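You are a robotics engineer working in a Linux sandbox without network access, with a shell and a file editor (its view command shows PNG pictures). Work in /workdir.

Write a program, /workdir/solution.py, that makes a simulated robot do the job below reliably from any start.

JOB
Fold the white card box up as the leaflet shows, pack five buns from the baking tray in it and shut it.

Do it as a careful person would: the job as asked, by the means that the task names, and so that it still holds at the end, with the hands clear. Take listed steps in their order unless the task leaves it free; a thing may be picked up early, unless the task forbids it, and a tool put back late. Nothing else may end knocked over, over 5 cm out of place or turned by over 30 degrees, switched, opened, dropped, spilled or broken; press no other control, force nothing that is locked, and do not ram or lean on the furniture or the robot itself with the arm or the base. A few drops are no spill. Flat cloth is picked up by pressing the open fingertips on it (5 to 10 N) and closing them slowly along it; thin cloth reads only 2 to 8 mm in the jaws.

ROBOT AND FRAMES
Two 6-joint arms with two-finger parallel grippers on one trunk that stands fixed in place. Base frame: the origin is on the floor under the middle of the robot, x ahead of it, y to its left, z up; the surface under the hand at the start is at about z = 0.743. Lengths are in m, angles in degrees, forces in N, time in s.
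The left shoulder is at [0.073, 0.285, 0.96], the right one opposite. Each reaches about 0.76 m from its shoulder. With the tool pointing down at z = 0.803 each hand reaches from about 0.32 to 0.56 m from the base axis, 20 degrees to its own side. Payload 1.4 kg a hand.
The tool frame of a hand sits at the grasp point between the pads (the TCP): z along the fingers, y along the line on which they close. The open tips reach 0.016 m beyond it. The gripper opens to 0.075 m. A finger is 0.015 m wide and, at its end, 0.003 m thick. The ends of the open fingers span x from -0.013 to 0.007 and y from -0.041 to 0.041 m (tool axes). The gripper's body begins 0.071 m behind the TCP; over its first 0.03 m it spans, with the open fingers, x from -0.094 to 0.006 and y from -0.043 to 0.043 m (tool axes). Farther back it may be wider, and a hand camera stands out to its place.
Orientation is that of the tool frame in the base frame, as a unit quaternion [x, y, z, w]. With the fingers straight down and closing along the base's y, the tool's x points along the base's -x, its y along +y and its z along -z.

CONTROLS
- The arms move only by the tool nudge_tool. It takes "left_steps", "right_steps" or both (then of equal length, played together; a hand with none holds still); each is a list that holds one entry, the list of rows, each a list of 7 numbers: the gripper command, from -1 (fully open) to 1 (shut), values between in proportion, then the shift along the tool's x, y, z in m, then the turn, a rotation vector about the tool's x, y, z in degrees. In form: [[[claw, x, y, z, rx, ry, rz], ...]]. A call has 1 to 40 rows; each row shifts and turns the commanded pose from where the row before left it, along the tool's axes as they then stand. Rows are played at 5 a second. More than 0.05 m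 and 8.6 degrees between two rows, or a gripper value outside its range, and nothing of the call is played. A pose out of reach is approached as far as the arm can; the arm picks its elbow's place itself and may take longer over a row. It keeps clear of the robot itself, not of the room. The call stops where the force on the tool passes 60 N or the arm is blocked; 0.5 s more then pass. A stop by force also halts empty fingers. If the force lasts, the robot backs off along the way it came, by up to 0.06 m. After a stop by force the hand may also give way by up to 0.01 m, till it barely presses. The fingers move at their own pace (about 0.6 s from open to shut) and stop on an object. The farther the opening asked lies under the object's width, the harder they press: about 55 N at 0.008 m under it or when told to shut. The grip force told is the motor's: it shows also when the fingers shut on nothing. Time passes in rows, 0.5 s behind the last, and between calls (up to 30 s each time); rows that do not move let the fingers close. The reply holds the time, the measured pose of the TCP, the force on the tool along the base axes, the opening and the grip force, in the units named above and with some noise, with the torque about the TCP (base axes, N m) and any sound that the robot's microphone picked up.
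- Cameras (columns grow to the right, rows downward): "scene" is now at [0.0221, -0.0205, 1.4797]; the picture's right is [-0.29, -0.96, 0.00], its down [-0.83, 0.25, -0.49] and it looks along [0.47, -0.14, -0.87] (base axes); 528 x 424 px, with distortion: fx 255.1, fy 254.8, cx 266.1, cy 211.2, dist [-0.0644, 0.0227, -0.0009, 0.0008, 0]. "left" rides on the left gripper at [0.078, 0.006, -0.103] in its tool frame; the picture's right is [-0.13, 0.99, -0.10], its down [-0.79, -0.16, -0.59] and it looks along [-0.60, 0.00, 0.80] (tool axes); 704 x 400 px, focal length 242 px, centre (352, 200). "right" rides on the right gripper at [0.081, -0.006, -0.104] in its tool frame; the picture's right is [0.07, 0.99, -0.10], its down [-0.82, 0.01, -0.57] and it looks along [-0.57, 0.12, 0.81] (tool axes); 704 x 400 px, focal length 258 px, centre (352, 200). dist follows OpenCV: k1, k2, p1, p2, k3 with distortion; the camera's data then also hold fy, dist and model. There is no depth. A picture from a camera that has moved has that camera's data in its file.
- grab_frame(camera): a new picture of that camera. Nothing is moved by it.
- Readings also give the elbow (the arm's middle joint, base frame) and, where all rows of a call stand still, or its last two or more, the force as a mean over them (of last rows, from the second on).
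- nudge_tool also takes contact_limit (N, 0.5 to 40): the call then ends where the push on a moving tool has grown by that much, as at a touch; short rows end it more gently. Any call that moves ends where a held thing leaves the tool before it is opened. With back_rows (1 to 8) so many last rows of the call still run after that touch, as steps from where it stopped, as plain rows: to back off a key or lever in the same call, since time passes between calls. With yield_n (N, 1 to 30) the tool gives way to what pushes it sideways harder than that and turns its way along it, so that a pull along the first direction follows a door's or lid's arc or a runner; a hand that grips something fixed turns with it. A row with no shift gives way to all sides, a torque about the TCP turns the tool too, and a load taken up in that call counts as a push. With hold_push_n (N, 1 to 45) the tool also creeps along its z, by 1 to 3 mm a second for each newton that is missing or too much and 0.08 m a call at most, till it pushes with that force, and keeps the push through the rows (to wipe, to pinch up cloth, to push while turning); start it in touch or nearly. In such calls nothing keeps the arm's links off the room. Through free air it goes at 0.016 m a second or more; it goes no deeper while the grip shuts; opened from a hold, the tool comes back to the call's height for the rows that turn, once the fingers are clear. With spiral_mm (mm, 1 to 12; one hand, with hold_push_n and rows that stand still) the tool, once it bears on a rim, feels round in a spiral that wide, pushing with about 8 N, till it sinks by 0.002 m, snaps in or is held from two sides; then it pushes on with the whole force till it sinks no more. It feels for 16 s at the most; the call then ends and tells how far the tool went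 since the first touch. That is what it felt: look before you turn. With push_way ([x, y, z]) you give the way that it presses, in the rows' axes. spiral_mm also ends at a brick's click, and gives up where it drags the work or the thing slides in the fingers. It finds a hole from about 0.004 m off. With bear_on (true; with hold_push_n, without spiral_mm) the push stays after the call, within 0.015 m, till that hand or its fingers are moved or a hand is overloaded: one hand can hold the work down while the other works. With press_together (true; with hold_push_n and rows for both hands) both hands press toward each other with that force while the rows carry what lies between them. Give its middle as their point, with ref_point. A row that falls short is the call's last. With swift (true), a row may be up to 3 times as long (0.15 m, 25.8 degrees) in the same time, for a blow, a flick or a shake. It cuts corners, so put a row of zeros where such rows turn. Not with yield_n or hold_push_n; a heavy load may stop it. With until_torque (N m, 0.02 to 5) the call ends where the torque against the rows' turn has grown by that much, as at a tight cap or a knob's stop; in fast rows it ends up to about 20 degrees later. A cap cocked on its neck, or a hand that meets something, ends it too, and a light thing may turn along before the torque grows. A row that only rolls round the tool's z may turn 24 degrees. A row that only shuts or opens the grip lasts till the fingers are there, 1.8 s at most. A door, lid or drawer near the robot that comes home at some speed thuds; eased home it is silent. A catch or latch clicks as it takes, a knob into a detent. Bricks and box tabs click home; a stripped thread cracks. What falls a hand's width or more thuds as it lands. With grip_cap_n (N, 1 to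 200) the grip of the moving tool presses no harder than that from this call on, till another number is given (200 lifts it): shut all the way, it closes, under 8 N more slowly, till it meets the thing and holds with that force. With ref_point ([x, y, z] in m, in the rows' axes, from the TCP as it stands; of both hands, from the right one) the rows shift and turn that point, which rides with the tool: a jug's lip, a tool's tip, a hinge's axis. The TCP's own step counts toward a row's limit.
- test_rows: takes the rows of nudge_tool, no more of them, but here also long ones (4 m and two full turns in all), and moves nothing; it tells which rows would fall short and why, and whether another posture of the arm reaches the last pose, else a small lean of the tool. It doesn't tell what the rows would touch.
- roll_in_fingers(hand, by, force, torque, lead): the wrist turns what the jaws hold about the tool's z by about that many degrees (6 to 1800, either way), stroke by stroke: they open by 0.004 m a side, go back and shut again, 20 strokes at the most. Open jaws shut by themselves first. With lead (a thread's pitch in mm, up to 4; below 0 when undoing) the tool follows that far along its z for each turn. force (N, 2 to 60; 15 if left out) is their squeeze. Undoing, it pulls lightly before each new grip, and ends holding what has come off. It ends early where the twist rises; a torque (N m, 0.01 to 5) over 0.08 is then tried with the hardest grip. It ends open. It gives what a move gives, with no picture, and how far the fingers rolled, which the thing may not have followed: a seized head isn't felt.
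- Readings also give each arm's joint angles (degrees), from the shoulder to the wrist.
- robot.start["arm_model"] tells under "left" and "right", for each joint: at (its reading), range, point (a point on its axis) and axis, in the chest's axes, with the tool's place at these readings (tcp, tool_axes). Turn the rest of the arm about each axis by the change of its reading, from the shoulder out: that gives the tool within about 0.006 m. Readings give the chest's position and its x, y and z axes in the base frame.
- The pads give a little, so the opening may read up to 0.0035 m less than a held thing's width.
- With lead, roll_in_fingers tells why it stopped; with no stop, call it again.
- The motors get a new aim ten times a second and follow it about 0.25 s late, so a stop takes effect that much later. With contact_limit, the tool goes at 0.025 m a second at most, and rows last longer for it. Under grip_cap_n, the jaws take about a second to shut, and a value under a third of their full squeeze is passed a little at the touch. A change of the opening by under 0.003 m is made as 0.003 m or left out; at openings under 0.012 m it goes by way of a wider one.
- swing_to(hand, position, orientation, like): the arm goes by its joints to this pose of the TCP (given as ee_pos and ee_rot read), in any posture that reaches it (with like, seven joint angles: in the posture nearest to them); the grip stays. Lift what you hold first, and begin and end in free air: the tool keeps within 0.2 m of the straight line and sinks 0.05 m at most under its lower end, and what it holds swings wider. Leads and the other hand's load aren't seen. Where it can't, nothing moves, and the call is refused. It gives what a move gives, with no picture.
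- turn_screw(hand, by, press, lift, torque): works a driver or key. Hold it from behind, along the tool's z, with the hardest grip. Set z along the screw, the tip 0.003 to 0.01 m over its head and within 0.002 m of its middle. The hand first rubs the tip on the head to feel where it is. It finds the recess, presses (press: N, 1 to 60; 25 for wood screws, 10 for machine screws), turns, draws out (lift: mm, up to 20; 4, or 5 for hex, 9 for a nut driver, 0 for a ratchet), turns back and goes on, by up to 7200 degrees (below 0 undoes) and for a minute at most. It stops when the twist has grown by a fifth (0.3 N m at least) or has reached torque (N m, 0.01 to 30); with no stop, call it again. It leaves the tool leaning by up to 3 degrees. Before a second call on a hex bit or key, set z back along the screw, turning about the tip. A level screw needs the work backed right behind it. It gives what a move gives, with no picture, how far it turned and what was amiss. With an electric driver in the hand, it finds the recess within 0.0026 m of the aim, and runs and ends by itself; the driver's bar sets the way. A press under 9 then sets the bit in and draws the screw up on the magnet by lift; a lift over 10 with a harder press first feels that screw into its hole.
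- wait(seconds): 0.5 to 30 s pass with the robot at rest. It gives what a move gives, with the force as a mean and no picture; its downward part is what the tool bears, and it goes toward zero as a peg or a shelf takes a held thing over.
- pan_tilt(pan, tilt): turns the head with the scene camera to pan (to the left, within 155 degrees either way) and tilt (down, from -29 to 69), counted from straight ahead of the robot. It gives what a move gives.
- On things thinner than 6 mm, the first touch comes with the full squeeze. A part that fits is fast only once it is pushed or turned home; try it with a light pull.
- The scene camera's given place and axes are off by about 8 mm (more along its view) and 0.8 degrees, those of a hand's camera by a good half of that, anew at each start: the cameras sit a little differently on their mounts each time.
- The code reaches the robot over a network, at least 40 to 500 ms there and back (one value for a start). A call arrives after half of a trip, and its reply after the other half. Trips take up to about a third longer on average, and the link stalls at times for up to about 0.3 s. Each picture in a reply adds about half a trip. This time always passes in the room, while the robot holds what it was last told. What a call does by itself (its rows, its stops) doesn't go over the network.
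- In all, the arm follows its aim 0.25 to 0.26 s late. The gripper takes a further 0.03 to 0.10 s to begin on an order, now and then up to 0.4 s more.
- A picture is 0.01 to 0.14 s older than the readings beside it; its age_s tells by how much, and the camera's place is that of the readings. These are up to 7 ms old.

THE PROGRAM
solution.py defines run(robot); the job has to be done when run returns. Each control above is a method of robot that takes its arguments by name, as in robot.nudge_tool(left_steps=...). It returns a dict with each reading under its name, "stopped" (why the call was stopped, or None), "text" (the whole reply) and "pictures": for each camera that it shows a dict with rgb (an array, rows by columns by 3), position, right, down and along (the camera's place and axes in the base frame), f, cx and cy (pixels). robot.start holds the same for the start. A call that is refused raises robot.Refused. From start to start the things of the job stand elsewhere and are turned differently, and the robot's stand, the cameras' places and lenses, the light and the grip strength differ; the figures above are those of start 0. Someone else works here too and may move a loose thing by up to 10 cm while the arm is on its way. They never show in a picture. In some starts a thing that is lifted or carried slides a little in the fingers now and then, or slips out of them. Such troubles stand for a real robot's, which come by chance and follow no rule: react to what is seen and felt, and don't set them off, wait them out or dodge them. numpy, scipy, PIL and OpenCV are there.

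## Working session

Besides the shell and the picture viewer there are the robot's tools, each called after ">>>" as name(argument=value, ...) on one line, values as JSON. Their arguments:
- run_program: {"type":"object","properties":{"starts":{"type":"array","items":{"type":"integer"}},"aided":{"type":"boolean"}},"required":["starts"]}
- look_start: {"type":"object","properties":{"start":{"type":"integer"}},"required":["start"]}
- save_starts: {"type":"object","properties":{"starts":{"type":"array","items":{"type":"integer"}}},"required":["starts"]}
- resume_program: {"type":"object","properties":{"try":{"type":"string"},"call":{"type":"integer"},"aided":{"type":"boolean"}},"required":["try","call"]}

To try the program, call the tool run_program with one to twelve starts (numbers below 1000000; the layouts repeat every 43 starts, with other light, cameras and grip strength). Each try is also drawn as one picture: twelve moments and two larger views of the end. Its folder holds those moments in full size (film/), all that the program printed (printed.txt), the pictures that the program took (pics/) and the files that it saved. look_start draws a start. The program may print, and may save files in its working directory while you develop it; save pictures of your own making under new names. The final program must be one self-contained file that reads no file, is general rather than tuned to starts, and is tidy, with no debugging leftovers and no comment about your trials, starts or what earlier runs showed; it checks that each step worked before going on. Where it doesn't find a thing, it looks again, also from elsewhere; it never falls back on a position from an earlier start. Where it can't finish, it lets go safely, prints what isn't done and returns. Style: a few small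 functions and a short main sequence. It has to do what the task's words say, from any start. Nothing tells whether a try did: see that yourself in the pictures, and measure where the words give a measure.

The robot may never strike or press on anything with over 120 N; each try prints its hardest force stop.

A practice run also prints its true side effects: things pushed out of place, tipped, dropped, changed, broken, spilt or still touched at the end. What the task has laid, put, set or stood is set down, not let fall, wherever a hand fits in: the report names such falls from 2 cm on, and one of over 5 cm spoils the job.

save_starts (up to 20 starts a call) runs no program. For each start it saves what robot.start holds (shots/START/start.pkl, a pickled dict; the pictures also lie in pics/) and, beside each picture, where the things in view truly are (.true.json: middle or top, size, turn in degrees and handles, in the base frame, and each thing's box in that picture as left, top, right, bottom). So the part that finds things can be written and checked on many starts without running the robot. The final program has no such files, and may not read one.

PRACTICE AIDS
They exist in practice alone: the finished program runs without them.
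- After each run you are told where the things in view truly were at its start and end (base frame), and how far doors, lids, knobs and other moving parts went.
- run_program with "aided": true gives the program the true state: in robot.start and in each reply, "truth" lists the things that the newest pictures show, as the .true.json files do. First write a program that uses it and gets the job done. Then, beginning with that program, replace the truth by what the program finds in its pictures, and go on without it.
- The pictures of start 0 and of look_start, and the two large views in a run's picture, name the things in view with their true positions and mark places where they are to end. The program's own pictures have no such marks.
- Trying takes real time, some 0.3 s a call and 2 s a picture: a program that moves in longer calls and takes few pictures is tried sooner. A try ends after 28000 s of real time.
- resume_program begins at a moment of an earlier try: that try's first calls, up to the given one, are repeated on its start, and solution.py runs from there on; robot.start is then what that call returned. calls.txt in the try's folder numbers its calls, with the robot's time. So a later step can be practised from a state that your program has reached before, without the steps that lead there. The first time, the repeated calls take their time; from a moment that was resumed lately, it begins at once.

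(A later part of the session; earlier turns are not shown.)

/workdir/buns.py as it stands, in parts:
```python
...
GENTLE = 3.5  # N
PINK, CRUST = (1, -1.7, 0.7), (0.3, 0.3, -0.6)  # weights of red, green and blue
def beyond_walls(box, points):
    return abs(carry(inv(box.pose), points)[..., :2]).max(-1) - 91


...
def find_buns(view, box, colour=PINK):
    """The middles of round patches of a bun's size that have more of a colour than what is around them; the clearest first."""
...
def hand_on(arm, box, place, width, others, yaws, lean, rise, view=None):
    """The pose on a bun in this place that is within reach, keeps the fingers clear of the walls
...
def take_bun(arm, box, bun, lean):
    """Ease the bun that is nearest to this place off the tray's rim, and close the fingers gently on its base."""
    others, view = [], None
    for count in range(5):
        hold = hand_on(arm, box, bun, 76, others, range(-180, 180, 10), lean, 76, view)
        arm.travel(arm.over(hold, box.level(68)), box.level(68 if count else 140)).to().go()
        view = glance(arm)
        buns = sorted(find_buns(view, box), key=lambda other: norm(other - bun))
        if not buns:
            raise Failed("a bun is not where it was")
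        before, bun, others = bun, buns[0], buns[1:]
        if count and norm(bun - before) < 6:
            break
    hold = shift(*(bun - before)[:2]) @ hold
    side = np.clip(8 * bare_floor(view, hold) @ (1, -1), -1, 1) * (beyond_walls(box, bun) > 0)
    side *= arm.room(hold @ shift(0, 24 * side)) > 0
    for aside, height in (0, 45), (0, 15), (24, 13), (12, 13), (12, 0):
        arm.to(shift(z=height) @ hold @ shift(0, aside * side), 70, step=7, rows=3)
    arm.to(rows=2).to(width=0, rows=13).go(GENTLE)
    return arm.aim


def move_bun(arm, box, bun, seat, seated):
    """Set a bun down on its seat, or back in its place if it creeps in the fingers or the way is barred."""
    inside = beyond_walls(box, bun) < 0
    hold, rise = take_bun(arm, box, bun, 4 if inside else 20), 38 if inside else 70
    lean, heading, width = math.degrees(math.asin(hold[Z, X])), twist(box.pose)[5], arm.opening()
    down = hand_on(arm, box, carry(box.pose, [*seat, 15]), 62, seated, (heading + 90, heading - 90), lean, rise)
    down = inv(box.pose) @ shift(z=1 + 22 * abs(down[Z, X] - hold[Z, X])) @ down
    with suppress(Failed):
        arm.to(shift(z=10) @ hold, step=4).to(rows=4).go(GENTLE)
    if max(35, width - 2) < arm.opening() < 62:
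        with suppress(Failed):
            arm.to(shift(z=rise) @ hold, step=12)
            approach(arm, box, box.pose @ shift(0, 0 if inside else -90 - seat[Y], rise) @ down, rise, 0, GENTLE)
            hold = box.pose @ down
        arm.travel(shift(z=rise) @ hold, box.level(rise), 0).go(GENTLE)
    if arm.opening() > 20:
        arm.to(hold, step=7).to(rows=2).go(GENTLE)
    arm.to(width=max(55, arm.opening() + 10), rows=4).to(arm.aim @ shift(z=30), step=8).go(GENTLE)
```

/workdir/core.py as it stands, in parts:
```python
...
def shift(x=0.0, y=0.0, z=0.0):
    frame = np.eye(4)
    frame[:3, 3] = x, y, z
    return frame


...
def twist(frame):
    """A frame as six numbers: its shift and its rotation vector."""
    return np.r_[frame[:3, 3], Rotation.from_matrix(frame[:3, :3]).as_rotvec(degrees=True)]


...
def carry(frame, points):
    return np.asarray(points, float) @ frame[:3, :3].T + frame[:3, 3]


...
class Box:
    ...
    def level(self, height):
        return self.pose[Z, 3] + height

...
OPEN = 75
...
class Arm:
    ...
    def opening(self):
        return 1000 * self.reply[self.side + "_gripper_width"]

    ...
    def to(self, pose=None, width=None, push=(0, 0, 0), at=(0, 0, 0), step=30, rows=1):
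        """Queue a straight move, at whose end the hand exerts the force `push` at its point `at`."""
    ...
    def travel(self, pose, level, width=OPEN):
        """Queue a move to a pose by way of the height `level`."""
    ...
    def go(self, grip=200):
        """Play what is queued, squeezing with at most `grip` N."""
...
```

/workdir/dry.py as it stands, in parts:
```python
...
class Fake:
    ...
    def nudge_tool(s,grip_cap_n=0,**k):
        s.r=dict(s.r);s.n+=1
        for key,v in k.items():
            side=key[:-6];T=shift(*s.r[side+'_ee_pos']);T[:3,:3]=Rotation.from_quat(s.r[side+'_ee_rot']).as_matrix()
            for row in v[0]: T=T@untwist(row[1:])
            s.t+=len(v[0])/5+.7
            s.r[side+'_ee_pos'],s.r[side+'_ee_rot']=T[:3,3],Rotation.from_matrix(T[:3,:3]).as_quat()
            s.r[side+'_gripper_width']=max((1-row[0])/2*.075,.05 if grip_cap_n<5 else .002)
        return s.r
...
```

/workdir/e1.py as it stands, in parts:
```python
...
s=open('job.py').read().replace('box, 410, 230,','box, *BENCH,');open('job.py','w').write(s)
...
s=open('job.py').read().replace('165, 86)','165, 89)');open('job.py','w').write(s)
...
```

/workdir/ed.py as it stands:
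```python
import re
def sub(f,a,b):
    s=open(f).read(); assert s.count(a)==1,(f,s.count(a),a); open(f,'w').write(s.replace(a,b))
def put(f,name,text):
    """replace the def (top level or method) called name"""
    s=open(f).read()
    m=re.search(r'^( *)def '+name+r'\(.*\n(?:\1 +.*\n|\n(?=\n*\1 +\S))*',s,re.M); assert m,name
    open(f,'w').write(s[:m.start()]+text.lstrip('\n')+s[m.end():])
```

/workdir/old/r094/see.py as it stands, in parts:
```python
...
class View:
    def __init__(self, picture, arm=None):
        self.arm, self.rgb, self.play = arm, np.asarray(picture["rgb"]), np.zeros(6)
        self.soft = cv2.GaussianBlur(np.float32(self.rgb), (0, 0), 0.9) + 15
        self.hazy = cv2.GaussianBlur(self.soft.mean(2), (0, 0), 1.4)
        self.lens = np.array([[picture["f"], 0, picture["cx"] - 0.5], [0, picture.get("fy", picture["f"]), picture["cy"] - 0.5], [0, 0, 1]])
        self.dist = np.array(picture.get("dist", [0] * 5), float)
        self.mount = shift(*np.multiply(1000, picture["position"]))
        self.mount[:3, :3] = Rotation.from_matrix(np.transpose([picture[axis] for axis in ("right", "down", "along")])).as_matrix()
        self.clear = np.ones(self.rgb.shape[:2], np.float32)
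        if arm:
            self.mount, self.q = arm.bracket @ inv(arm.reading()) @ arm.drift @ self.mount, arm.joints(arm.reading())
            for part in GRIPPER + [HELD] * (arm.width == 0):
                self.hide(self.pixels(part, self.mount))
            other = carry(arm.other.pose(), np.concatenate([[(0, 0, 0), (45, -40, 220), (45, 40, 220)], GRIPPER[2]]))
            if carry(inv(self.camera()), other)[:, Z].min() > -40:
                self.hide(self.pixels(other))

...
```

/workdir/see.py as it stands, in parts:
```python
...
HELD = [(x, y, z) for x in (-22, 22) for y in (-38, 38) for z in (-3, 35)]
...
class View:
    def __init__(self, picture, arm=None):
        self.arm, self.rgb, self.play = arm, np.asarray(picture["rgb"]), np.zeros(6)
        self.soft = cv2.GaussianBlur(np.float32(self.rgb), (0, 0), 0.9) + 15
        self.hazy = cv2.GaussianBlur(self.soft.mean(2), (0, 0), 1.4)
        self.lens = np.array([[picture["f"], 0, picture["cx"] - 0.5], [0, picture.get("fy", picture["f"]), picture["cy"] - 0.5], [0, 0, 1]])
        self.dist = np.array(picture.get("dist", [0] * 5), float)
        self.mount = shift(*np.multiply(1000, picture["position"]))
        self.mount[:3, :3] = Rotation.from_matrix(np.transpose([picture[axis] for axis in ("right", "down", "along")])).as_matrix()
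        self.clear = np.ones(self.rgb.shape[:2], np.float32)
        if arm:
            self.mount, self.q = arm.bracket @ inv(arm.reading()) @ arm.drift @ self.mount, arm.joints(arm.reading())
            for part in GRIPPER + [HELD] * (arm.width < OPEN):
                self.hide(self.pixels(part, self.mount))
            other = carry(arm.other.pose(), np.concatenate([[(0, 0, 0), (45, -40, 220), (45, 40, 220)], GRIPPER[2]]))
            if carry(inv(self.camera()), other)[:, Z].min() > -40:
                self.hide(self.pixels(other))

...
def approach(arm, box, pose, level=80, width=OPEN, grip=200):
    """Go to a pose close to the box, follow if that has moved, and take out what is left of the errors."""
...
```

```bash
cd /workdir && python3 - <<'E'
from ed import *
sub('buns.py','''        buns = sorted(find_buns(view, box), key=lambda other: norm(other - bun))
        if not buns:
''','''        buns = find_buns(view, box)
        if all(norm(other - bun) > 35 for other in buns):
            buns += [other for other in find_buns(view, box, CRUST) if norm(other - bun) < 35]
        buns.sort(key=lambda other: norm(other - bun))
        if not buns or norm(buns[0] - bun) > 120:
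''')
put('buns.py','move_bun','''
def move_bun(arm, box, bun, seat, seated):
    """Carry a bun to its seat, no higher than it needs. Set it back in its place if it creeps in the fingers or the way is barred."""
    hold = take_bun(arm, box, bun, 4 if beyond_walls(box, bun) < 0 else 20)
    lean, heading, width, grip = math.degrees(math.asin(hold[Z, X])), twist(box.pose)[5], arm.opening(), max(1.5, arm.grip() / 2)
    down = hand_on(arm, box, carry(box.pose, [*seat, 15]), 62, seated, (heading + 90, heading - 90), lean, 66)
    down = inv(box.pose) @ shift(z=1 + 22 * abs(down[Z, X] - hold[Z, X])) @ down
    with suppress(Failed):
        arm.to(shift(z=10) @ hold, step=4).to(rows=2).go(grip)
        if max(35, width - 2) < arm.opening() < 62:
            arm.to(shift(z=35) @ hold, step=9)
            if beyond_walls(box, hold[:3, 3]) > 0:
                approach(arm, box, box.pose @ shift(0, -150 - seat[Y], 35) @ down, 37, 0, grip)
                arm.to(box.pose @ shift(0, -140 - seat[Y], 64) @ down, rows=2).to(shift(z=64) @ box.pose @ down).to()
            hold = box.pose @ down
            arm.to(shift(z=35) @ hold, step=15).to(hold, step=7).go(grip)
    if arm.opening() > 25 and arm.grip() > 0.9 and norm(arm.aim - hold) > 1:
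        arm.travel(shift(z=10) @ hold, arm.aim[Z, 3], 0).to(hold, step=5).go(grip)
    arm.to(width=max(55, arm.opening() + 10), rows=4).to(arm.aim @ shift(z=30), step=8).go(GENTLE)
''')
sub('see.py','[HELD] * (arm.width < OPEN)','[HELD] * (arm.width == 0)')
sub('dry.py',"            s.r[side+'_gripper_width']","            s.r[side+'_grasp_force']=3\n            s.r[side+'_gripper_width']")
E
timeout 550 python3 dry.py 0 2 9 14 28 35 37
```

```text
0 1009 397; 2 995 397; 9 997 396; 14 994 396; 28 1006 397; 35 1001 396; 37 1008 398; 
```

```bash
cd /workdir && python3 - <<'E'
from ed import *
put('buns.py','move_bun','''
def move_bun(arm, box, bun, seat, seated):
    """Carry a bun to its seat, no higher than it needs. Set it back in its place if it creeps in the fingers or the way is barred."""
    hold = goal = take_bun(arm, box, bun, 4 if beyond_walls(box, bun) < 0 else 20)
    lean, heading, width, grip = math.degrees(math.asin(hold[Z, X])), twist(box.pose)[5], arm.opening(), max(1.5, arm.grip() / 2)
    down = hand_on(arm, box, carry(box.pose, [*seat, 15]), 62, seated, (heading + 90, heading - 90), lean, 66)
    down = inv(box.pose) @ shift(z=1 + 22 * abs(down[Z, X] - hold[Z, X])) @ down
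    try:
        arm.to(shift(z=10) @ hold, step=4).to(rows=2).go(grip)
        if max(35, width - 2) < arm.opening() < 62:
            arm.to(shift(z=35) @ hold, step=9)
            if beyond_walls(box, hold[:3, 3]) > 0:
                approach(arm, box, box.pose @ shift(0, -150 - seat[Y], 35) @ down, 37, 0, grip)
                arm.to(box.pose @ shift(0, -140 - seat[Y], 64) @ down, rows=2).to(shift(z=64) @ box.pose @ down).to()
            goal = box.pose @ down
            arm.to(shift(z=35) @ goal, step=15)
        arm.to(goal, step=7).to().go(grip)
    except Failed:
        if arm.opening() > 25 and arm.grip() > 0.9:
            arm.travel(shift(z=30) @ hold, box.level(66), 0).to(hold, step=7).go(grip)
    arm.to(width=max(55, arm.opening() + 10), rows=4).to(arm.aim @ shift(z=30), step=8).go(GENTLE)
''')
E
timeout 550 python3 dry.py 9 28; mkdir -p old/r104 && cp core.py see.py fold.py buns.py job.py old/r104/; python3 mk.py
```

```text
9 998 396; 28 1007 397; 
```

>>> run_program(starts=[46,48,52,63,70,71,49,45,53,55,61,78], aided=true)

```text
start 46: the program ran to its end; ended at 2726 s after 1903 calls; force stops 0; side effects: none; picture: runs/104_start46/film.png
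truly, at the start (base frame, m): white card box middle [0.416, 0.175, 0.737], turned -8.0 degrees; bun middle [0.55, -0.149, 0.752], turned -165.0 degrees; white card box inside top [0.416, 0.177, 0.739], turned -8.0 degrees; bun middle [0.525, -0.237, 0.752], turned -57.0 degrees; bun middle [0.385, -0.113, 0.752], turned 35.0 degrees; bun middle [0.375, -0.187, 0.752], turned -66.0 degrees; bun middle [0.455, -0.175, 0.752], turned -95.0 degrees; baking tray middle [0.468, -0.169, 0.741], turned 68.0 degrees; white card box left front ear middle [0.284, 0.071, 0.737], turned to -0.0 degrees (shut 90.0, open 0.0); white card box inner wall middle [0.391, 0.001, 0.737], turned to 0.0 degrees (shut 90.0, open 0.0); white card box wall top middle [0.395, 0.028, 0.737], turned to -0.0 degrees (shut 90.0, open 0.0); white card box front wall middle [0.399, 0.055, 0.737], turned to -0.0 degrees (shut 90.0, open 0.0); white card box left side middle [0.301, 0.192, 0.737], turned to 0.0 degrees (shut 90.0, open 0.0); white card box right front ear middle [0.514, 0.038, 0.737], turned to -0.0 degrees (shut 90.0, open 0.0); white card box left back ear middle [0.318, 0.311, 0.737], turned to 0.0 degrees (shut 90.0, open 0.0); white card box right side middle [0.531, 0.159, 0.737], turned to 0.0 degrees (shut 90.0, open 0.0)
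truly, at the end (base frame, m): white card box middle [0.389, 0.132, 0.737], turned -6.0 degrees; bun middle [0.431, 0.188, 0.751], turned -142.0 degrees; white card box inside top [0.389, 0.134, 0.739], turned -6.0 degrees; bun middle [0.358, 0.197, 0.751], turned 21.0 degrees; bun middle [0.351, 0.087, 0.751], turned -71.0 degrees; white card box left back ear middle [0.335, 0.231, 0.762], turned to 89.9 degrees (shut 90.0, open 0.0); white card box back wall middle [0.399, 0.229, 0.762], turned to 87.9 degrees (shut 90.0, open 0.0); white card box right back ear middle [0.462, 0.218, 0.762], turned to 90.3 degrees (shut 90.0, open 0.0); white card box left lid wing middle [0.303, 0.145, 0.763], turned to 90.3 degrees (shut 90.0, open 0.0); white card box left side middle [0.298, 0.142, 0.762], turned to 89.5 degrees (shut 90.0, open 0.0); white card box lid middle [0.389, 0.139, 0.783], turned to 94.1 degrees (shut 90.0, open 0.0)
truly, parts that move: white card box left front ear turns from 90 (shut) to 0 (open) degrees: -0 at the start, -9.4 to 141.3 on the way, 89.6 at the end; white card box inner wall turns from 90 (shut) to 0 (open) degrees: 0 at the start, 0 to 141 on the way, 98.2 at the end; white card box wall top turns from 90 (shut) to 0 (open) degrees: -0 at the start, -0 to 82.8 on the way, 80.8 at the end; white card box front wall turns from 90 (shut) to 0 (open) degrees: -0 at the start, -3.7 to 91.5 on the way, 89.5 at the end; white card box left side turns from 90 (shut) to 0 (open) degrees: 0 at the start, 0 to 138.5 on the way, 89.5 at the end; white card box right front ear turns from 90 (shut) to 0 (open) degrees: -0 at the start, -9 to 141.2 on the way, 89.6 at the end; white card box left back ear turns from 90 (shut) to 0 (open) degrees: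 0 at the start, -9.4 to 151.5 on the way, 89.9 at the end; white card box right side turns from 90 (shut) to 0 (open) degrees: 0 at the start, 0 to 138.9 on the way, 89.5 at the end
Trying to raise the sides: the right side would not fold.

start 48: the program ran to its end; ended at 2102 s after 1609 calls; force stops 0; side effects: none; picture: runs/104_start48/film.png
truly, at the start (base frame, m): white card box middle [0.449, 0.182, 0.736], turned -11.0 degrees; bun middle [0.556, -0.263, 0.751], turned 27.0 degrees; white card box inside top [0.449, 0.184, 0.738], turned -11.0 degrees; bun middle [0.488, -0.229, 0.751], turned 160.0 degrees; bun middle [0.401, -0.189, 0.751], turned -146.0 degrees; bun middle [0.505, -0.32, 0.751], turned 109.0 degrees; bun middle [0.468, -0.129, 0.751], turned -154.0 degrees; white card box left front ear middle [0.311, 0.084, 0.736], turned to -0.0 degrees (shut 90.0, open 0.0); white card box front wall middle [0.425, 0.063, 0.736], turned to -0.0 degrees (shut 90.0, open 0.0); white card box wall top middle [0.42, 0.036, 0.736], turned to -0.0 degrees (shut 90.0, open 0.0); white card box inner wall middle [0.415, 0.009, 0.736], turned to 0.0 degrees (shut 90.0, open 0.0); white card box left side middle [0.335, 0.205, 0.736], turned to -0.0 degrees (shut 90.0, open 0.0); white card box right front ear middle [0.539, 0.04, 0.736], turned to -0.0 degrees (shut 90.0, open 0.0); white card box left back ear middle [0.358, 0.323, 0.736], turned to 0.0 degrees (shut 90.0, open 0.0); white card box right side middle [0.563, 0.16, 0.736], turned to 0.0 degrees (shut 90.0, open 0.0); white card box back wall middle [0.472, 0.301, 0.736], turned to -0.0 degrees (shut 90.0, open 0.0)
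truly, at the end (base frame, m): white card box middle [0.45, 0.137, 0.736], turned -10.0 degrees; bun middle [0.491, 0.193, 0.751], turned -150.0 degrees; white card box inside top [0.451, 0.139, 0.738], turned -10.0 degrees; bun middle [0.421, 0.206, 0.751], turned -162.0 degrees; bun middle [0.452, 0.147, 0.751], turned -106.0 degrees; bun middle [0.48, 0.09, 0.751], turned 178.0 degrees; bun middle [0.409, 0.104, 0.751], turned 98.0 degrees; white card box back wall middle [0.467, 0.233, 0.761], turned to 87.6 degrees (shut 90.0, open 0.0); white card box left side middle [0.36, 0.152, 0.761], turned to 89.9 degrees (shut 90.0, open 0.0); baking tray middle [0.482, -0.22, 0.739], turned 39.0 degrees; white card box right back ear middle [0.529, 0.218, 0.761], turned to 89.4 degrees (shut 90.0, open 0.0)
truly, parts that move: white card box left front ear turns from 90 (shut) to 0 (open) degrees: -0 at the start, -13.1 to 141.6 on the way, 89.6 at the end; white card box front wall turns from 90 (shut) to 0 (open) degrees: -0 at the start, -2.3 to 90.6 on the way, 89.5 at the end; white card box wall top turns from 90 (shut) to 0 (open) degrees: -0 at the start, -0.1 to 81.3 on the way, 79.5 at the end; white card box inner wall turns from 90 (shut) to 0 (open) degrees: 0 at the start, 0 to 132.4 on the way, 99.5 at the end; white card box left side turns from 90 (shut) to 0 (open) degrees: -0 at the start, -0 to 140.8 on the way, 89.9 at the end; white card box right front ear turns from 90 (shut) to 0 (open) degrees: -0 at the start, -11 to 143 on the way, 89.6 at the end; white card box left back ear turns from 90 (shut) to 0 (open) degrees: 0 at the start, -13.1 to 150.4 on the way, 89.4 at the end; white card box right side turns from 90 (shut) to 0 (open) degrees: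 0 at the start, 0 to 139.8 on the way, 89.6 at the end
Trying to shut the lid: the lid sprang open.

start 52: the program ran to its end; ended at 1760 s after 1322 calls; force stops 0; side effects: none; picture: runs/104_start52/film.png
truly, at the start (base frame, m): white card box middle [0.345, 0.06, 0.748], turned 8.0 degrees; bun middle [0.412, -0.223, 0.764], turned 169.0 degrees; white card box inside top [0.345, 0.061, 0.749], turned 8.0 degrees; bun middle [0.418, -0.314, 0.764], turned 125.0 degrees; bun middle [0.236, -0.291, 0.764], turned 11.0 degrees; bun middle [0.312, -0.252, 0.764], turned 65.0 degrees; bun middle [0.248, -0.2, 0.764], turned -1.0 degrees; white card box left side middle [0.23, 0.044, 0.748], turned to 0.0 degrees (shut 90.0, open 0.0); baking tray middle [0.32, -0.26, 0.751], turned 81.0 degrees; white card box left front ear middle [0.247, -0.077, 0.748], turned to -0.0 degrees (shut 90.0, open 0.0); white card box front wall middle [0.361, -0.06, 0.748], turned to -0.0 degrees (shut 90.0, open 0.0); white card box wall top middle [0.365, -0.088, 0.748], turned to -0.0 degrees (shut 90.0, open 0.0); white card box inner wall middle [0.369, -0.115, 0.748], turned to 0.0 degrees (shut 90.0, open 0.0); white card box left back ear middle [0.215, 0.164, 0.748], turned to 0.0 degrees (shut 90.0, open 0.0); white card box back wall middle [0.33, 0.18, 0.748], turned to -0.0 degrees (shut 90.0, open 0.0); white card box right side middle [0.461, 0.075, 0.748], turned to 0.0 degrees (shut 90.0, open 0.0)
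truly, at the end (base frame, m): white card box middle [0.39, 0.188, 0.748], turned -20.0 degrees; bun middle [0.412, -0.223, 0.764], turned 169.0 degrees; white card box inside top [0.39, 0.19, 0.749], turned -20.0 degrees; bun middle [0.418, -0.314, 0.764], turned 125.0 degrees; bun middle [0.236, -0.291, 0.764], turned 11.0 degrees; bun middle [0.312, -0.252, 0.764], turned 65.0 degrees; bun middle [0.248, -0.2, 0.764], turned -1.0 degrees; white card box lid middle [0.472, 0.411, 0.748], turned to -0.0 degrees (shut 90.0, open 0.0); baking tray middle [0.32, -0.26, 0.751], turned 81.0 degrees; white card box back wall middle [0.432, 0.302, 0.748], turned to -0.0 degrees (shut 90.0, open 0.0); white card box right back ear middle [0.483, 0.255, 0.773], turned to 86.4 degrees (shut 90.0, open 0.0); white card box right lid wing middle [0.573, 0.377, 0.748], turned to 0.0 degrees (shut 90.0, open 0.0); white card box wall top middle [0.357, 0.101, 0.797], turned to 86.6 degrees (shut 90.0, open 0.0)
truly, parts that move: white card box left side turns from 90 (shut) to 0 (open) degrees: 0 at the start, 0 to 139.9 on the way, 89.2 at the end; white card box left front ear turns from 90 (shut) to 0 (open) degrees: -0 at the start, -11.1 to 143 on the way, 89.6 at the end; white card box front wall turns from 90 (shut) to 0 (open) degrees: -0 at the start, -1.5 to 91.4 on the way, 89.4 at the end; white card box wall top turns from 90 (shut) to 0 (open) degrees: -0 at the start, -0.1 to 90 on the way, 86.6 at the end; white card box inner wall turns from 90 (shut) to 0 (open) degrees: 0 at the start, 0 to 141.6 on the way, 92.5 at the end; white card box left back ear turns from 90 (shut) to 0 (open) degrees: 0 at the start, -11.1 to 152.3 on the way, 87.1 at the end;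 white card box back wall turns from 90 (shut) to 0 (open) degrees: -0 at the start, -1.7 to 0.4 on the way, -0 at the end; white card box right side turns from 90 (shut) to 0 (open) degrees: 0 at the start, 0 to 139.6 on the way, 89.1 at the end
Trying to calibrate the right arm: the left arm has no room for its work.
Trying to lock the front: the box is not to be seen.
Trying to lock the front: the tabs did not click home.

start 63: the program ran to its end; ended at 1643 s after 1417 calls; force stops 0; side effects: none; picture: runs/104_start63/film.png
truly, at the start (base frame, m): white card box middle [0.273, 0.279, 0.732], turned 8.0 degrees; bun middle [0.485, 0.007, 0.747], turned -153.0 degrees; white card box inside top [0.273, 0.28, 0.733], turned 8.0 degrees; bun middle [0.45, -0.18, 0.747], turned 8.0 degrees; bun middle [0.41, -0.018, 0.747], turned 88.0 degrees; bun middle [0.376, -0.167, 0.747], turned -177.0 degrees; bun middle [0.401, -0.105, 0.747], turned -103.0 degrees; white card box front wall middle [0.29, 0.159, 0.732], turned to -0.0 degrees (shut 90.0, open 0.0); white card box right side middle [0.388, 0.295, 0.732], turned to 0.0 degrees (shut 90.0, open 0.0); white card box wall top middle [0.294, 0.131, 0.732], turned to -0.0 degrees (shut 90.0, open 0.0); white card box right front ear middle [0.405, 0.174, 0.732], turned to -0.0 degrees (shut 90.0, open 0.0); white card box inner wall middle [0.298, 0.104, 0.732], turned to 0.0 degrees (shut 90.0, open 0.0); white card box left front ear middle [0.175, 0.141, 0.732], turned to -0.0 degrees (shut 90.0, open 0.0); white card box back wall middle [0.255, 0.399, 0.732], turned to -0.0 degrees (shut 90.0, open 0.0); white card box right back ear middle [0.37, 0.415, 0.732], turned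 to 0.0 degrees (shut 90.0, open 0.0); white card box lid middle [0.239, 0.513, 0.732], turned to 0.0 degrees (shut 90.0, open 0.0)
truly, at the end (base frame, m): white card box middle [0.395, 0.183, 0.732], turned -5.0 degrees; bun middle [0.439, 0.245, 0.746], turned 133.0 degrees; white card box inside top [0.395, 0.184, 0.733], turned -5.0 degrees; bun middle [0.363, 0.253, 0.746], turned -131.0 degrees; bun middle [0.355, 0.143, 0.746], turned -71.0 degrees; white card box left back ear middle [0.339, 0.282, 0.757], turned to 89.4 degrees (shut 90.0, open 0.0); white card box back wall middle [0.404, 0.28, 0.757], turned to 87.8 degrees (shut 90.0, open 0.0); white card box left lid wing middle [0.309, 0.195, 0.758], turned to 91.3 degrees (shut 90.0, open 0.0); white card box left side middle [0.303, 0.191, 0.757], turned to 89.6 degrees (shut 90.0, open 0.0); white card box right back ear middle [0.467, 0.27, 0.757], turned to 89.4 degrees (shut 90.0, open 0.0); white card box lid middle [0.395, 0.189, 0.778], turned to 94.2 degrees (shut 90.0, open 0.0); white card box right lid wing middle [0.481, 0.179, 0.758], turned to 91.5 degrees (shut 90.0, open 0.0)
truly, parts that move: white card box front wall turns from 90 (shut) to 0 (open) degrees: -0 at the start, -2.9 to 90.6 on the way, 89.4 at the end; white card box right side turns from 90 (shut) to 0 (open) degrees: 0 at the start, 0 to 146.6 on the way, 89.6 at the end; white card box wall top turns from 90 (shut) to 0 (open) degrees: -0 at the start, -0.1 to 86.6 on the way, 85.3 at the end; white card box right front ear turns from 90 (shut) to 0 (open) degrees: -0 at the start, -27.9 to 140.8 on the way, 89.6 at the end; white card box inner wall turns from 90 (shut) to 0 (open) degrees: 0 at the start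, 0 to 136.7 on the way, 93.8 at the end; white card box left front ear turns from 90 (shut) to 0 (open) degrees: -0 at the start, -20.5 to 141.6 on the way, 89.6 at the end; white card box back wall turns from 90 (shut) to 0 (open) degrees: -0 at the start, -1.4 to 90.5 on the way, 87.8 at the end; white card box right back ear turns from 90 (shut) to 0 (open) degrees: 0 at the start, -27.9 to 152 on the way, 89.4 at the end

start 70: the program ran to its end; ended at 1618 s after 1284 calls; force stops 0; side effects: none; picture: runs/104_start70/film.png
truly, at the start (base frame, m): white card box middle [0.477, -0.01, 0.743], turned 2.0 degrees; bun middle [0.469, -0.294, 0.76], turned 42.0 degrees; white card box inside top [0.477, -0.008, 0.745], turned 2.0 degrees; bun middle [0.545, -0.338, 0.76], turned 58.0 degrees; bun middle [0.578, -0.41, 0.76], turned -52.0 degrees; bun middle [0.549, -0.26, 0.76], turned 71.0 degrees; bun middle [0.5, -0.432, 0.76], turned -132.0 degrees; white card box left side middle [0.361, -0.015, 0.743], turned to 0.0 degrees (shut 90.0, open 0.0); white card box left back ear middle [0.356, 0.106, 0.743], turned to 0.0 degrees (shut 90.0, open 0.0); white card box left front ear middle [0.366, -0.137, 0.743], turned to -0.0 degrees (shut 90.0, open 0.0); white card box back wall middle [0.472, 0.111, 0.743], turned to -0.0 degrees (shut 90.0, open 0.0); white card box left lid wing middle [0.361, 0.226, 0.743], turned to 0.0 degrees (shut 90.0, open 0.0); white card box front wall middle [0.482, -0.131, 0.743], turned to -0.0 degrees (shut 90.0, open 0.0); white card box wall top middle [0.483, -0.159, 0.743], turned to -0.0 degrees (shut 90.0, open 0.0); white card box inner wall middle [0.484, -0.186, 0.743], turned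 to 0.0 degrees (shut 90.0, open 0.0); white card box lid middle [0.467, 0.227, 0.743], turned to 0.0 degrees (shut 90.0, open 0.0)
truly, at the end (base frame, m): white card box middle [0.421, 0.122, 0.743], turned -7.0 degrees; bun middle [0.473, 0.179, 0.758], turned -46.0 degrees; white card box inside top [0.422, 0.124, 0.745], turned -7.0 degrees; bun middle [0.398, 0.184, 0.758], turned -113.0 degrees; bun middle [0.421, 0.123, 0.758], turned 173.0 degrees; bun middle [0.453, 0.073, 0.758], turned 137.0 degrees; bun middle [0.38, 0.076, 0.758], turned 71.0 degrees; white card box left back ear middle [0.37, 0.223, 0.768], turned to 89.4 degrees (shut 90.0, open 0.0); white card box back wall middle [0.434, 0.219, 0.768], turned to 87.6 degrees (shut 90.0, open 0.0); baking tray middle [0.525, -0.35, 0.747], turned 4.0 degrees; white card box left side middle [0.331, 0.134, 0.768], turned to 89.6 degrees (shut 90.0, open 0.0); white card box right back ear middle [0.497, 0.207, 0.768], turned to 89.4 degrees (shut 90.0, open 0.0); white card box lid middle [0.422, 0.129, 0.789], turned to 94.4 degrees (shut 90.0, open 0.0)
truly, parts that move: white card box left side turns from 90 (shut) to 0 (open) degrees: 0 at the start, 0 to 144 on the way, 89.6 at the end; white card box left back ear turns from 90 (shut) to 0 (open) degrees: 0 at the start, -21.4 to 151.1 on the way, 89.4 at the end; white card box left front ear turns from 90 (shut) to 0 (open) degrees: -0 at the start, -21.4 to 141.4 on the way, 89.6 at the end; white card box back wall turns from 90 (shut) to 0 (open) degrees: -0 at the start, -1.2 to 90.5 on the way, 87.6 at the end; white card box left lid wing turns from 90 (shut) to 0 (open) degrees: 0 at the start, 0 to 160.8 on the way, 93.1 at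 the end; white card box front wall turns from 90 (shut) to 0 (open) degrees: -0 at the start, -1.8 to 90.6 on the way, 89.5 at the end; white card box wall top turns from 90 (shut) to 0 (open) degrees: -0 at the start, -0.1 to 83.4 on the way, 81.9 at the end; white card box inner wall turns from 90 (shut) to 0 (open) degrees: 0 at the start, 0 to 141.6 on the way, 97.2 at the end

start 71: the program ran to its end; ended at 1687 s after 1359 calls; force stops 0; side effects: none; picture: runs/104_start71/film.png
truly, at the start (base frame, m): white card box middle [0.538, 0.15, 0.745], turned 36.0 degrees; bun middle [0.583, -0.141, 0.76], turned 67.0 degrees; white card box inside top [0.537, 0.151, 0.747], turned 36.0 degrees; bun middle [0.672, -0.111, 0.76], turned -2.0 degrees; bun middle [0.481, -0.098, 0.76], turned -98.0 degrees; bun middle [0.652, -0.204, 0.76], turned 14.0 degrees; bun middle [0.48, -0.166, 0.76], turned 115.0 degrees; white card box left back ear middle [0.373, 0.179, 0.745], turned to 0.0 degrees (shut 90.0, open 0.0); white card box left lid wing middle [0.31, 0.281, 0.745], turned to 0.0 degrees (shut 90.0, open 0.0); white card box left side middle [0.444, 0.081, 0.745], turned to 0.0 degrees (shut 90.0, open 0.0); white card box back wall middle [0.466, 0.248, 0.745], turned to -0.0 degrees (shut 90.0, open 0.0); white card box lid middle [0.398, 0.341, 0.745], turned to -0.0 degrees (shut 90.0, open 0.0); white card box left front ear middle [0.516, -0.017, 0.745], turned to -0.0 degrees (shut 90.0, open 0.0); white card box lid flap middle [0.332, 0.431, 0.745], turned to -0.0 degrees (shut 90.0, open 0.0); white card box front wall middle [0.609, 0.052, 0.745], turned to -0.0 degrees (shut 90.0, open 0.0)
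truly, at the end (base frame, m): white card box middle [0.444, 0.108, 0.745], turned -5.0 degrees; bun middle [0.486, 0.165, 0.759], turned 66.0 degrees; white card box inside top [0.444, 0.11, 0.747], turned -5.0 degrees; bun middle [0.414, 0.165, 0.759], turned 37.0 degrees; bun middle [0.445, 0.117, 0.759], turned 141.0 degrees; bun middle [0.478, 0.059, 0.759], turned 77.0 degrees; bun middle [0.406, 0.077, 0.759], turned 83.0 degrees; white card box left back ear middle [0.388, 0.207, 0.77], turned to 89.5 degrees (shut 90.0, open 0.0); white card box back wall middle [0.453, 0.205, 0.77], turned to 88.0 degrees (shut 90.0, open 0.0); white card box left lid wing middle [0.357, 0.12, 0.772], turned to 88.5 degrees (shut 90.0, open 0.0); white card box left side middle [0.353, 0.117, 0.77], turned to 89.6 degrees (shut 90.0, open 0.0)
truly, parts that move: white card box left back ear turns from 90 (shut) to 0 (open) degrees: 0 at the start, -22.8 to 151.2 on the way, 89.5 at the end; white card box left lid wing turns from 90 (shut) to 0 (open) degrees: 0 at the start, 0 to 164.6 on the way, 88.5 at the end; white card box left side turns from 90 (shut) to 0 (open) degrees: 0 at the start, 0 to 144.7 on the way, 89.6 at the end; white card box back wall turns from 90 (shut) to 0 (open) degrees: -0 at the start, -0.5 to 90.5 on the way, 88 at the end; white card box lid turns from 90 (shut) to 0 (open) degrees: -0 at the start, -1.1 to 94.1 on the way, 94.1 at the end; white card box left front ear turns from 90 (shut) to 0 (open) degrees: -0 at the start, -22.8 to 141.7 on the way, 89.6 at the end; white card box lid flap turns from 90 (shut) to 0 (open) degrees: -0 at the start, -0 to 115.7 on the way, 85.8 at the end; white card box front wall turns from 90 (shut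) to 0 (open) degrees: -0 at the start, -2.5 to 90.6 on the way, 89.4 at the end
Trying to fold the ears: the left arm can't reach its work.

start 49: the program ran to its end; ended at 1584 s after 1216 calls; force stops 0; side effects: none; picture: runs/104_start49/film.png
truly, at the start (base frame, m): white card box middle [0.484, 0.091, 0.738], turned 15.0 degrees; bun middle [0.4, -0.386, 0.753], turned -109.0 degrees; white card box inside top [0.484, 0.093, 0.739], turned 15.0 degrees; bun middle [0.476, -0.355, 0.753], turned 151.0 degrees; bun middle [0.412, -0.212, 0.753], turned -139.0 degrees; bun middle [0.408, -0.289, 0.753], turned 147.0 degrees; bun middle [0.337, -0.219, 0.753], turned 129.0 degrees; white card box left side middle [0.372, 0.061, 0.738], turned to 0.0 degrees (shut 90.0, open 0.0); white card box left front ear middle [0.404, -0.057, 0.738], turned to -0.0 degrees (shut 90.0, open 0.0); baking tray middle [0.413, -0.283, 0.741], turned -157.0 degrees; white card box left back ear middle [0.341, 0.177, 0.738], turned to 0.0 degrees (shut 90.0, open 0.0); white card box front wall middle [0.516, -0.026, 0.738], turned to -0.0 degrees (shut 90.0, open 0.0); white card box wall top middle [0.523, -0.053, 0.738], turned to -0.0 degrees (shut 90.0, open 0.0); white card box inner wall middle [0.531, -0.079, 0.738], turned to 0.0 degrees (shut 90.0, open 0.0); white card box back wall middle [0.452, 0.208, 0.738], turned to -0.0 degrees (shut 90.0, open 0.0); white card box left lid wing middle [0.319, 0.295, 0.738], turned to 0.0 degrees (shut 90.0, open 0.0)
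truly, at the end (base frame, m): white card box middle [0.38, 0.142, 0.738], turned -9.0 degrees; bun middle [0.428, 0.195, 0.752], turned 87.0 degrees; white card box inside top [0.38, 0.144, 0.739], turned -9.0 degrees; bun middle [0.358, 0.212, 0.752], turned 58.0 degrees; white card box left back ear middle [0.332, 0.245, 0.763], turned to 89.4 degrees (shut 90.0, open 0.0); white card box back wall middle [0.396, 0.239, 0.763], turned to 87.6 degrees (shut 90.0, open 0.0); baking tray middle [0.413, -0.283, 0.741], turned -157.0 degrees; white card box left lid wing middle [0.294, 0.161, 0.764], turned to 87.9 degrees (shut 90.0, open 0.0); white card box left side middle [0.29, 0.157, 0.763], turned to 89.6 degrees (shut 90.0, open 0.0); white card box right back ear middle [0.459, 0.224, 0.763], turned to 89.4 degrees (shut 90.0, open 0.0); white card box lid middle [0.381, 0.149, 0.784], turned to 94.5 degrees (shut 90.0, open 0.0)
truly, parts that move: white card box left side turns from 90 (shut) to 0 (open) degrees: 0 at the start, 0 to 146.9 on the way, 89.6 at the end; white card box left front ear turns from 90 (shut) to 0 (open) degrees: -0 at the start, -27.9 to 140.4 on the way, 89.6 at the end; white card box left back ear turns from 90 (shut) to 0 (open) degrees: 0 at the start, -27.9 to 151.9 on the way, 89.4 at the end; white card box front wall turns from 90 (shut) to 0 (open) degrees: -0 at the start, -1.8 to 90.6 on the way, 89.5 at the end; white card box wall top turns from 90 (shut) to 0 (open) degrees: -0 at the start, -0.1 to 81.9 on the way, 80.4 at the end; white card box inner wall turns from 90 (shut) to 0 (open) degrees: 0 at the start, 0 to 135.5 on the way, 98.7 at the end; white card box back wall turns from 90 (shut) to 0 (open)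 degrees: -0 at the start, -0.9 to 90.5 on the way, 87.6 at the end; white card box left lid wing turns from 90 (shut) to 0 (open) degrees: 0 at the start, 0 to 151.6 on the way, 87.9 at the end

start 45: the program ran to its end; ended at 2250 s after 1600 calls; force stops 0; side effects: none; picture: runs/104_start45/film.png
truly, at the start (base frame, m): white card box middle [0.338, 0.261, 0.738], turned 18.0 degrees; bun middle [0.283, -0.158, 0.752], turned -118.0 degrees; white card box inside top [0.338, 0.263, 0.739], turned 18.0 degrees; bun middle [0.338, -0.207, 0.752], turned 149.0 degrees; bun middle [0.46, -0.078, 0.752], turned 33.0 degrees; bun middle [0.383, -0.116, 0.752], turned -21.0 degrees; bun middle [0.409, -0.029, 0.752], turned -152.0 degrees; baking tray middle [0.378, -0.099, 0.741], turned 137.0 degrees; white card box left front ear middle [0.265, 0.11, 0.738], turned to -0.0 degrees (shut 90.0, open 0.0); white card box front wall middle [0.375, 0.146, 0.738], turned to -0.0 degrees (shut 90.0, open 0.0); white card box wall top middle [0.383, 0.119, 0.738], turned to -0.0 degrees (shut 90.0, open 0.0); white card box inner wall middle [0.392, 0.093, 0.738], turned to 0.0 degrees (shut 90.0, open 0.0); white card box left side middle [0.228, 0.226, 0.738], turned to 0.0 degrees (shut 90.0, open 0.0); white card box right front ear middle [0.486, 0.18, 0.738], turned to -0.0 degrees (shut 90.0, open 0.0); white card box right side middle [0.449, 0.296, 0.738], turned to 0.0 degrees (shut 90.0, open 0.0); white card box left back ear middle [0.191, 0.342, 0.738], turned to 0.0 degrees (shut 90.0, open 0.0)
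truly, at the end (base frame, m): white card box middle [0.369, 0.268, 0.738], turned -25.0 degrees; bun middle [0.434, 0.314, 0.752], turned 70.0 degrees; white card box inside top [0.369, 0.269, 0.739], turned -25.0 degrees; bun middle [0.365, 0.346, 0.752], turned -168.0 degrees; bun middle [0.377, 0.293, 0.752], turned -2.0 degrees; bun middle [0.392, 0.223, 0.752], turned -87.0 degrees; bun middle [0.323, 0.25, 0.752], turned 72.0 degrees; white card box left back ear middle [0.351, 0.382, 0.763], turned to 84.0 degrees (shut 90.0, open 0.0); white card box left side middle [0.286, 0.307, 0.762], turned to 89.3 degrees (shut 90.0, open 0.0); white card box back wall middle [0.419, 0.374, 0.751], turned to 31.3 degrees (shut 90.0, open 0.0); white card box right back ear middle [0.468, 0.327, 0.763], turned to 83.8 degrees (shut 90.0, open 0.0); white card box left front ear middle [0.272, 0.21, 0.763], turned to 89.6 degrees (shut 90.0, open 0.0); white card box wall top middle [0.329, 0.183, 0.787], turned to 85.0 degrees (shut 90.0, open 0.0); white card box inner wall middle [0.33, 0.186, 0.763], turned to 94.1 degrees (shut 90.0, open 0.0); white card box right side middle [0.452, 0.228, 0.762], turned to 89.0 degrees (shut 90.0, open 0.0)
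truly, parts that move: white card box left front ear turns from 90 (shut) to 0 (open) degrees: -0 at the start, -25.2 to 140.5 on the way, 89.6 at the end; white card box front wall turns from 90 (shut) to 0 (open) degrees: -0 at the start, -3.1 to 90.7 on the way, 89.4 at the end; white card box wall top turns from 90 (shut) to 0 (open) degrees: -0 at the start, -0.1 to 86.9 on the way, 85 at the end; white card box inner wall turns from 90 (shut) to 0 (open) degrees: 0 at the start, 0 to 127 on the way, 94.1 at the end; white card box left side turns from 90 (shut) to 0 (open) degrees: 0 at the start, 0 to 145.1 on the way, 89.3 at the end; white card box right front ear turns from 90 (shut) to 0 (open) degrees: -0 at the start, -11.3 to 141.1 on the way, 89.6 at the end; white card box right side turns from 90 (shut) to 0 (open) degrees: 0 at the start, 0 to 140 on the way, 89 at the end; white card box left back ear turns from 90 (shut) to 0 (open) degrees: 0 at the start, -25.1 to 152 on the way, 84 at the end
Trying to fold the ears: the box is not to be seen.
Trying to lock the front: the tabs did not click home.
Trying to shut the lid: the right arm can't reach its work.

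start 53: the program ran to its end; ended at 2435 s after 1853 calls; force stops 0; side effects: bun tray tipped; bun tray on the floor; concha on the floor; concha on the floor; concha on the floor; concha was pushed out of place; picture: runs/104_start53/film.png
truly, at the start (base frame, m): white card box middle [0.42, 0.288, 0.738], turned -35.0 degrees; bun middle [0.377, -0.019, 0.754], turned -151.0 degrees; white card box inside top [0.421, 0.289, 0.74], turned -35.0 degrees; bun middle [0.362, -0.192, 0.754], turned 58.0 degrees; bun middle [0.397, -0.1, 0.754], turned -61.0 degrees; bun middle [0.439, -0.182, 0.754], turned -171.0 degrees; bun middle [0.456, -0.014, 0.754], turned -25.0 degrees; baking tray middle [0.405, -0.091, 0.742], turned 0.0 degrees; white card box inner wall middle [0.318, 0.144, 0.738], turned to 0.0 degrees (shut 90.0, open 0.0); white card box wall top middle [0.334, 0.166, 0.738], turned to -0.0 degrees (shut 90.0, open 0.0); white card box front wall middle [0.35, 0.189, 0.738], turned to -0.0 degrees (shut 90.0, open 0.0); white card box left front ear middle [0.255, 0.255, 0.738], turned to -0.0 degrees (shut 90.0, open 0.0); white card box right front ear middle [0.444, 0.121, 0.738], turned to -0.0 degrees (shut 90.0, open 0.0); white card box left side middle [0.325, 0.355, 0.738], turned to 0.0 degrees (shut 90.0, open 0.0); white card box right side middle [0.515, 0.221, 0.738], turned to 0.0 degrees (shut 90.0, open 0.0); white card box back wall middle [0.49, 0.387, 0.738], turned to -0.0 degrees (shut 90.0, open 0.0)
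truly, at the end (base frame, m): white card box middle [0.288, -0.214, 0.738], turned -30.0 degrees; bun middle [0.352, -0.166, 0.753], turned 155.0 degrees; bun middle [0.305, -0.468, 0.01], turned 165.0 degrees; white card box right front ear middle [0.296, -0.327, 0.764], turned to 89.6 degrees (shut 90.0, open 0.0); white card box front wall middle [0.24, -0.298, 0.763], turned to 89.7 degrees (shut 90.0, open 0.0); white card box inner wall middle [0.244, -0.292, 0.765], turned to 106.3 degrees (shut 90.0, open 0.0); white card box right side middle [0.368, -0.26, 0.763], turned to 88.4 degrees (shut 90.0, open 0.0); white card box left side middle [0.208, -0.169, 0.763], turned to 88.3 degrees (shut 90.0, open 0.0); white card box right back ear middle [0.394, -0.161, 0.764], turned to 77.7 degrees (shut 90.0, open 0.0)
truly, parts that move: white card box inner wall turns from 90 (shut) to 0 (open) degrees: 0 at the start, 0 to 141.4 on the way, 106.3 at the end; white card box wall top turns from 90 (shut) to 0 (open) degrees: -0 at the start, -0.1 to 79.9 on the way, 72.5 at the end; white card box front wall turns from 90 (shut) to 0 (open) degrees: -0 at the start, -3.4 to 90.6 on the way, 89.7 at the end; white card box left front ear turns from 90 (shut) to 0 (open) degrees: -0 at the start, -26 to 142.7 on the way, 89.9 at the end; white card box right front ear turns from 90 (shut) to 0 (open) degrees: -0 at the start, -16.5 to 140.9 on the way, 89.6 at the end; white card box left side turns from 90 (shut) to 0 (open) degrees: 0 at the start, 0 to 145.7 on the way, 88.3 at the end; white card box right side turns from 90 (shut) to 0 (open) degrees: 0 at the start, 0 to 142.2 on the way, 88.4 at the end; white card box back wall turns from 90 (shut) to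 0 (open) degrees: -0 at the start, -0.8 to 28.9 on the way, 17.4 at the end
Trying to pack the buns: a bun is not where it was.
Trying to pack the buns: the buns do not stay in their places.
Trying to pack the buns: a bun is not where it was.

start 55: the program ran to its end; ended at 2133 s after 1368 calls; force stops 0; side effects: none; picture: runs/104_start55/film.png
truly, at the start (base frame, m): white card box middle [0.513, 0.114, 0.745], turned 1.0 degrees; bun middle [0.351, -0.337, 0.761], turned -146.0 degrees; white card box inside top [0.513, 0.116, 0.746], turned 1.0 degrees; bun middle [0.573, -0.303, 0.761], turned -84.0 degrees; bun middle [0.526, -0.385, 0.761], turned 159.0 degrees; bun middle [0.37, -0.269, 0.761], turned -118.0 degrees; bun middle [0.447, -0.32, 0.761], turned 73.0 degrees; white card box left front ear middle [0.4, -0.011, 0.745], turned to -0.0 degrees (shut 90.0, open 0.0); white card box left side middle [0.397, 0.111, 0.745], turned to 0.0 degrees (shut 90.0, open 0.0); white card box front wall middle [0.516, -0.007, 0.745], turned to -0.0 degrees (shut 90.0, open 0.0); white card box left back ear middle [0.395, 0.232, 0.745], turned to 0.0 degrees (shut 90.0, open 0.0); white card box wall top middle [0.517, -0.035, 0.745], turned to -0.0 degrees (shut 90.0, open 0.0); white card box inner wall middle [0.518, -0.062, 0.745], turned to 0.0 degrees (shut 90.0, open 0.0); white card box back wall middle [0.511, 0.235, 0.745], turned to -0.0 degrees (shut 90.0, open 0.0); white card box right front ear middle [0.632, -0.006, 0.745], turned to -0.0 degrees (shut 90.0, open 0.0); white card box left lid wing middle [0.402, 0.352, 0.745], turned to 0.0 degrees (shut 90.0, open 0.0)
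truly, at the end (base frame, m): white card box middle [0.425, 0.102, 0.745], turned -11.0 degrees; bun middle [0.483, 0.156, 0.76], turned 170.0 degrees; white card box inside top [0.426, 0.104, 0.746], turned -11.0 degrees; bun middle [0.409, 0.172, 0.76], turned -146.0 degrees; baking tray middle [0.459, -0.328, 0.749], turned -104.0 degrees; white card box left back ear middle [0.381, 0.207, 0.77], turned to 89.4 degrees (shut 90.0, open 0.0); white card box back wall middle [0.445, 0.198, 0.77], turned to 87.5 degrees (shut 90.0, open 0.0); white card box left lid wing middle [0.342, 0.124, 0.772], turned to 92.2 degrees (shut 90.0, open 0.0); white card box left side middle [0.336, 0.12, 0.77], turned to 89.6 degrees (shut 90.0, open 0.0)
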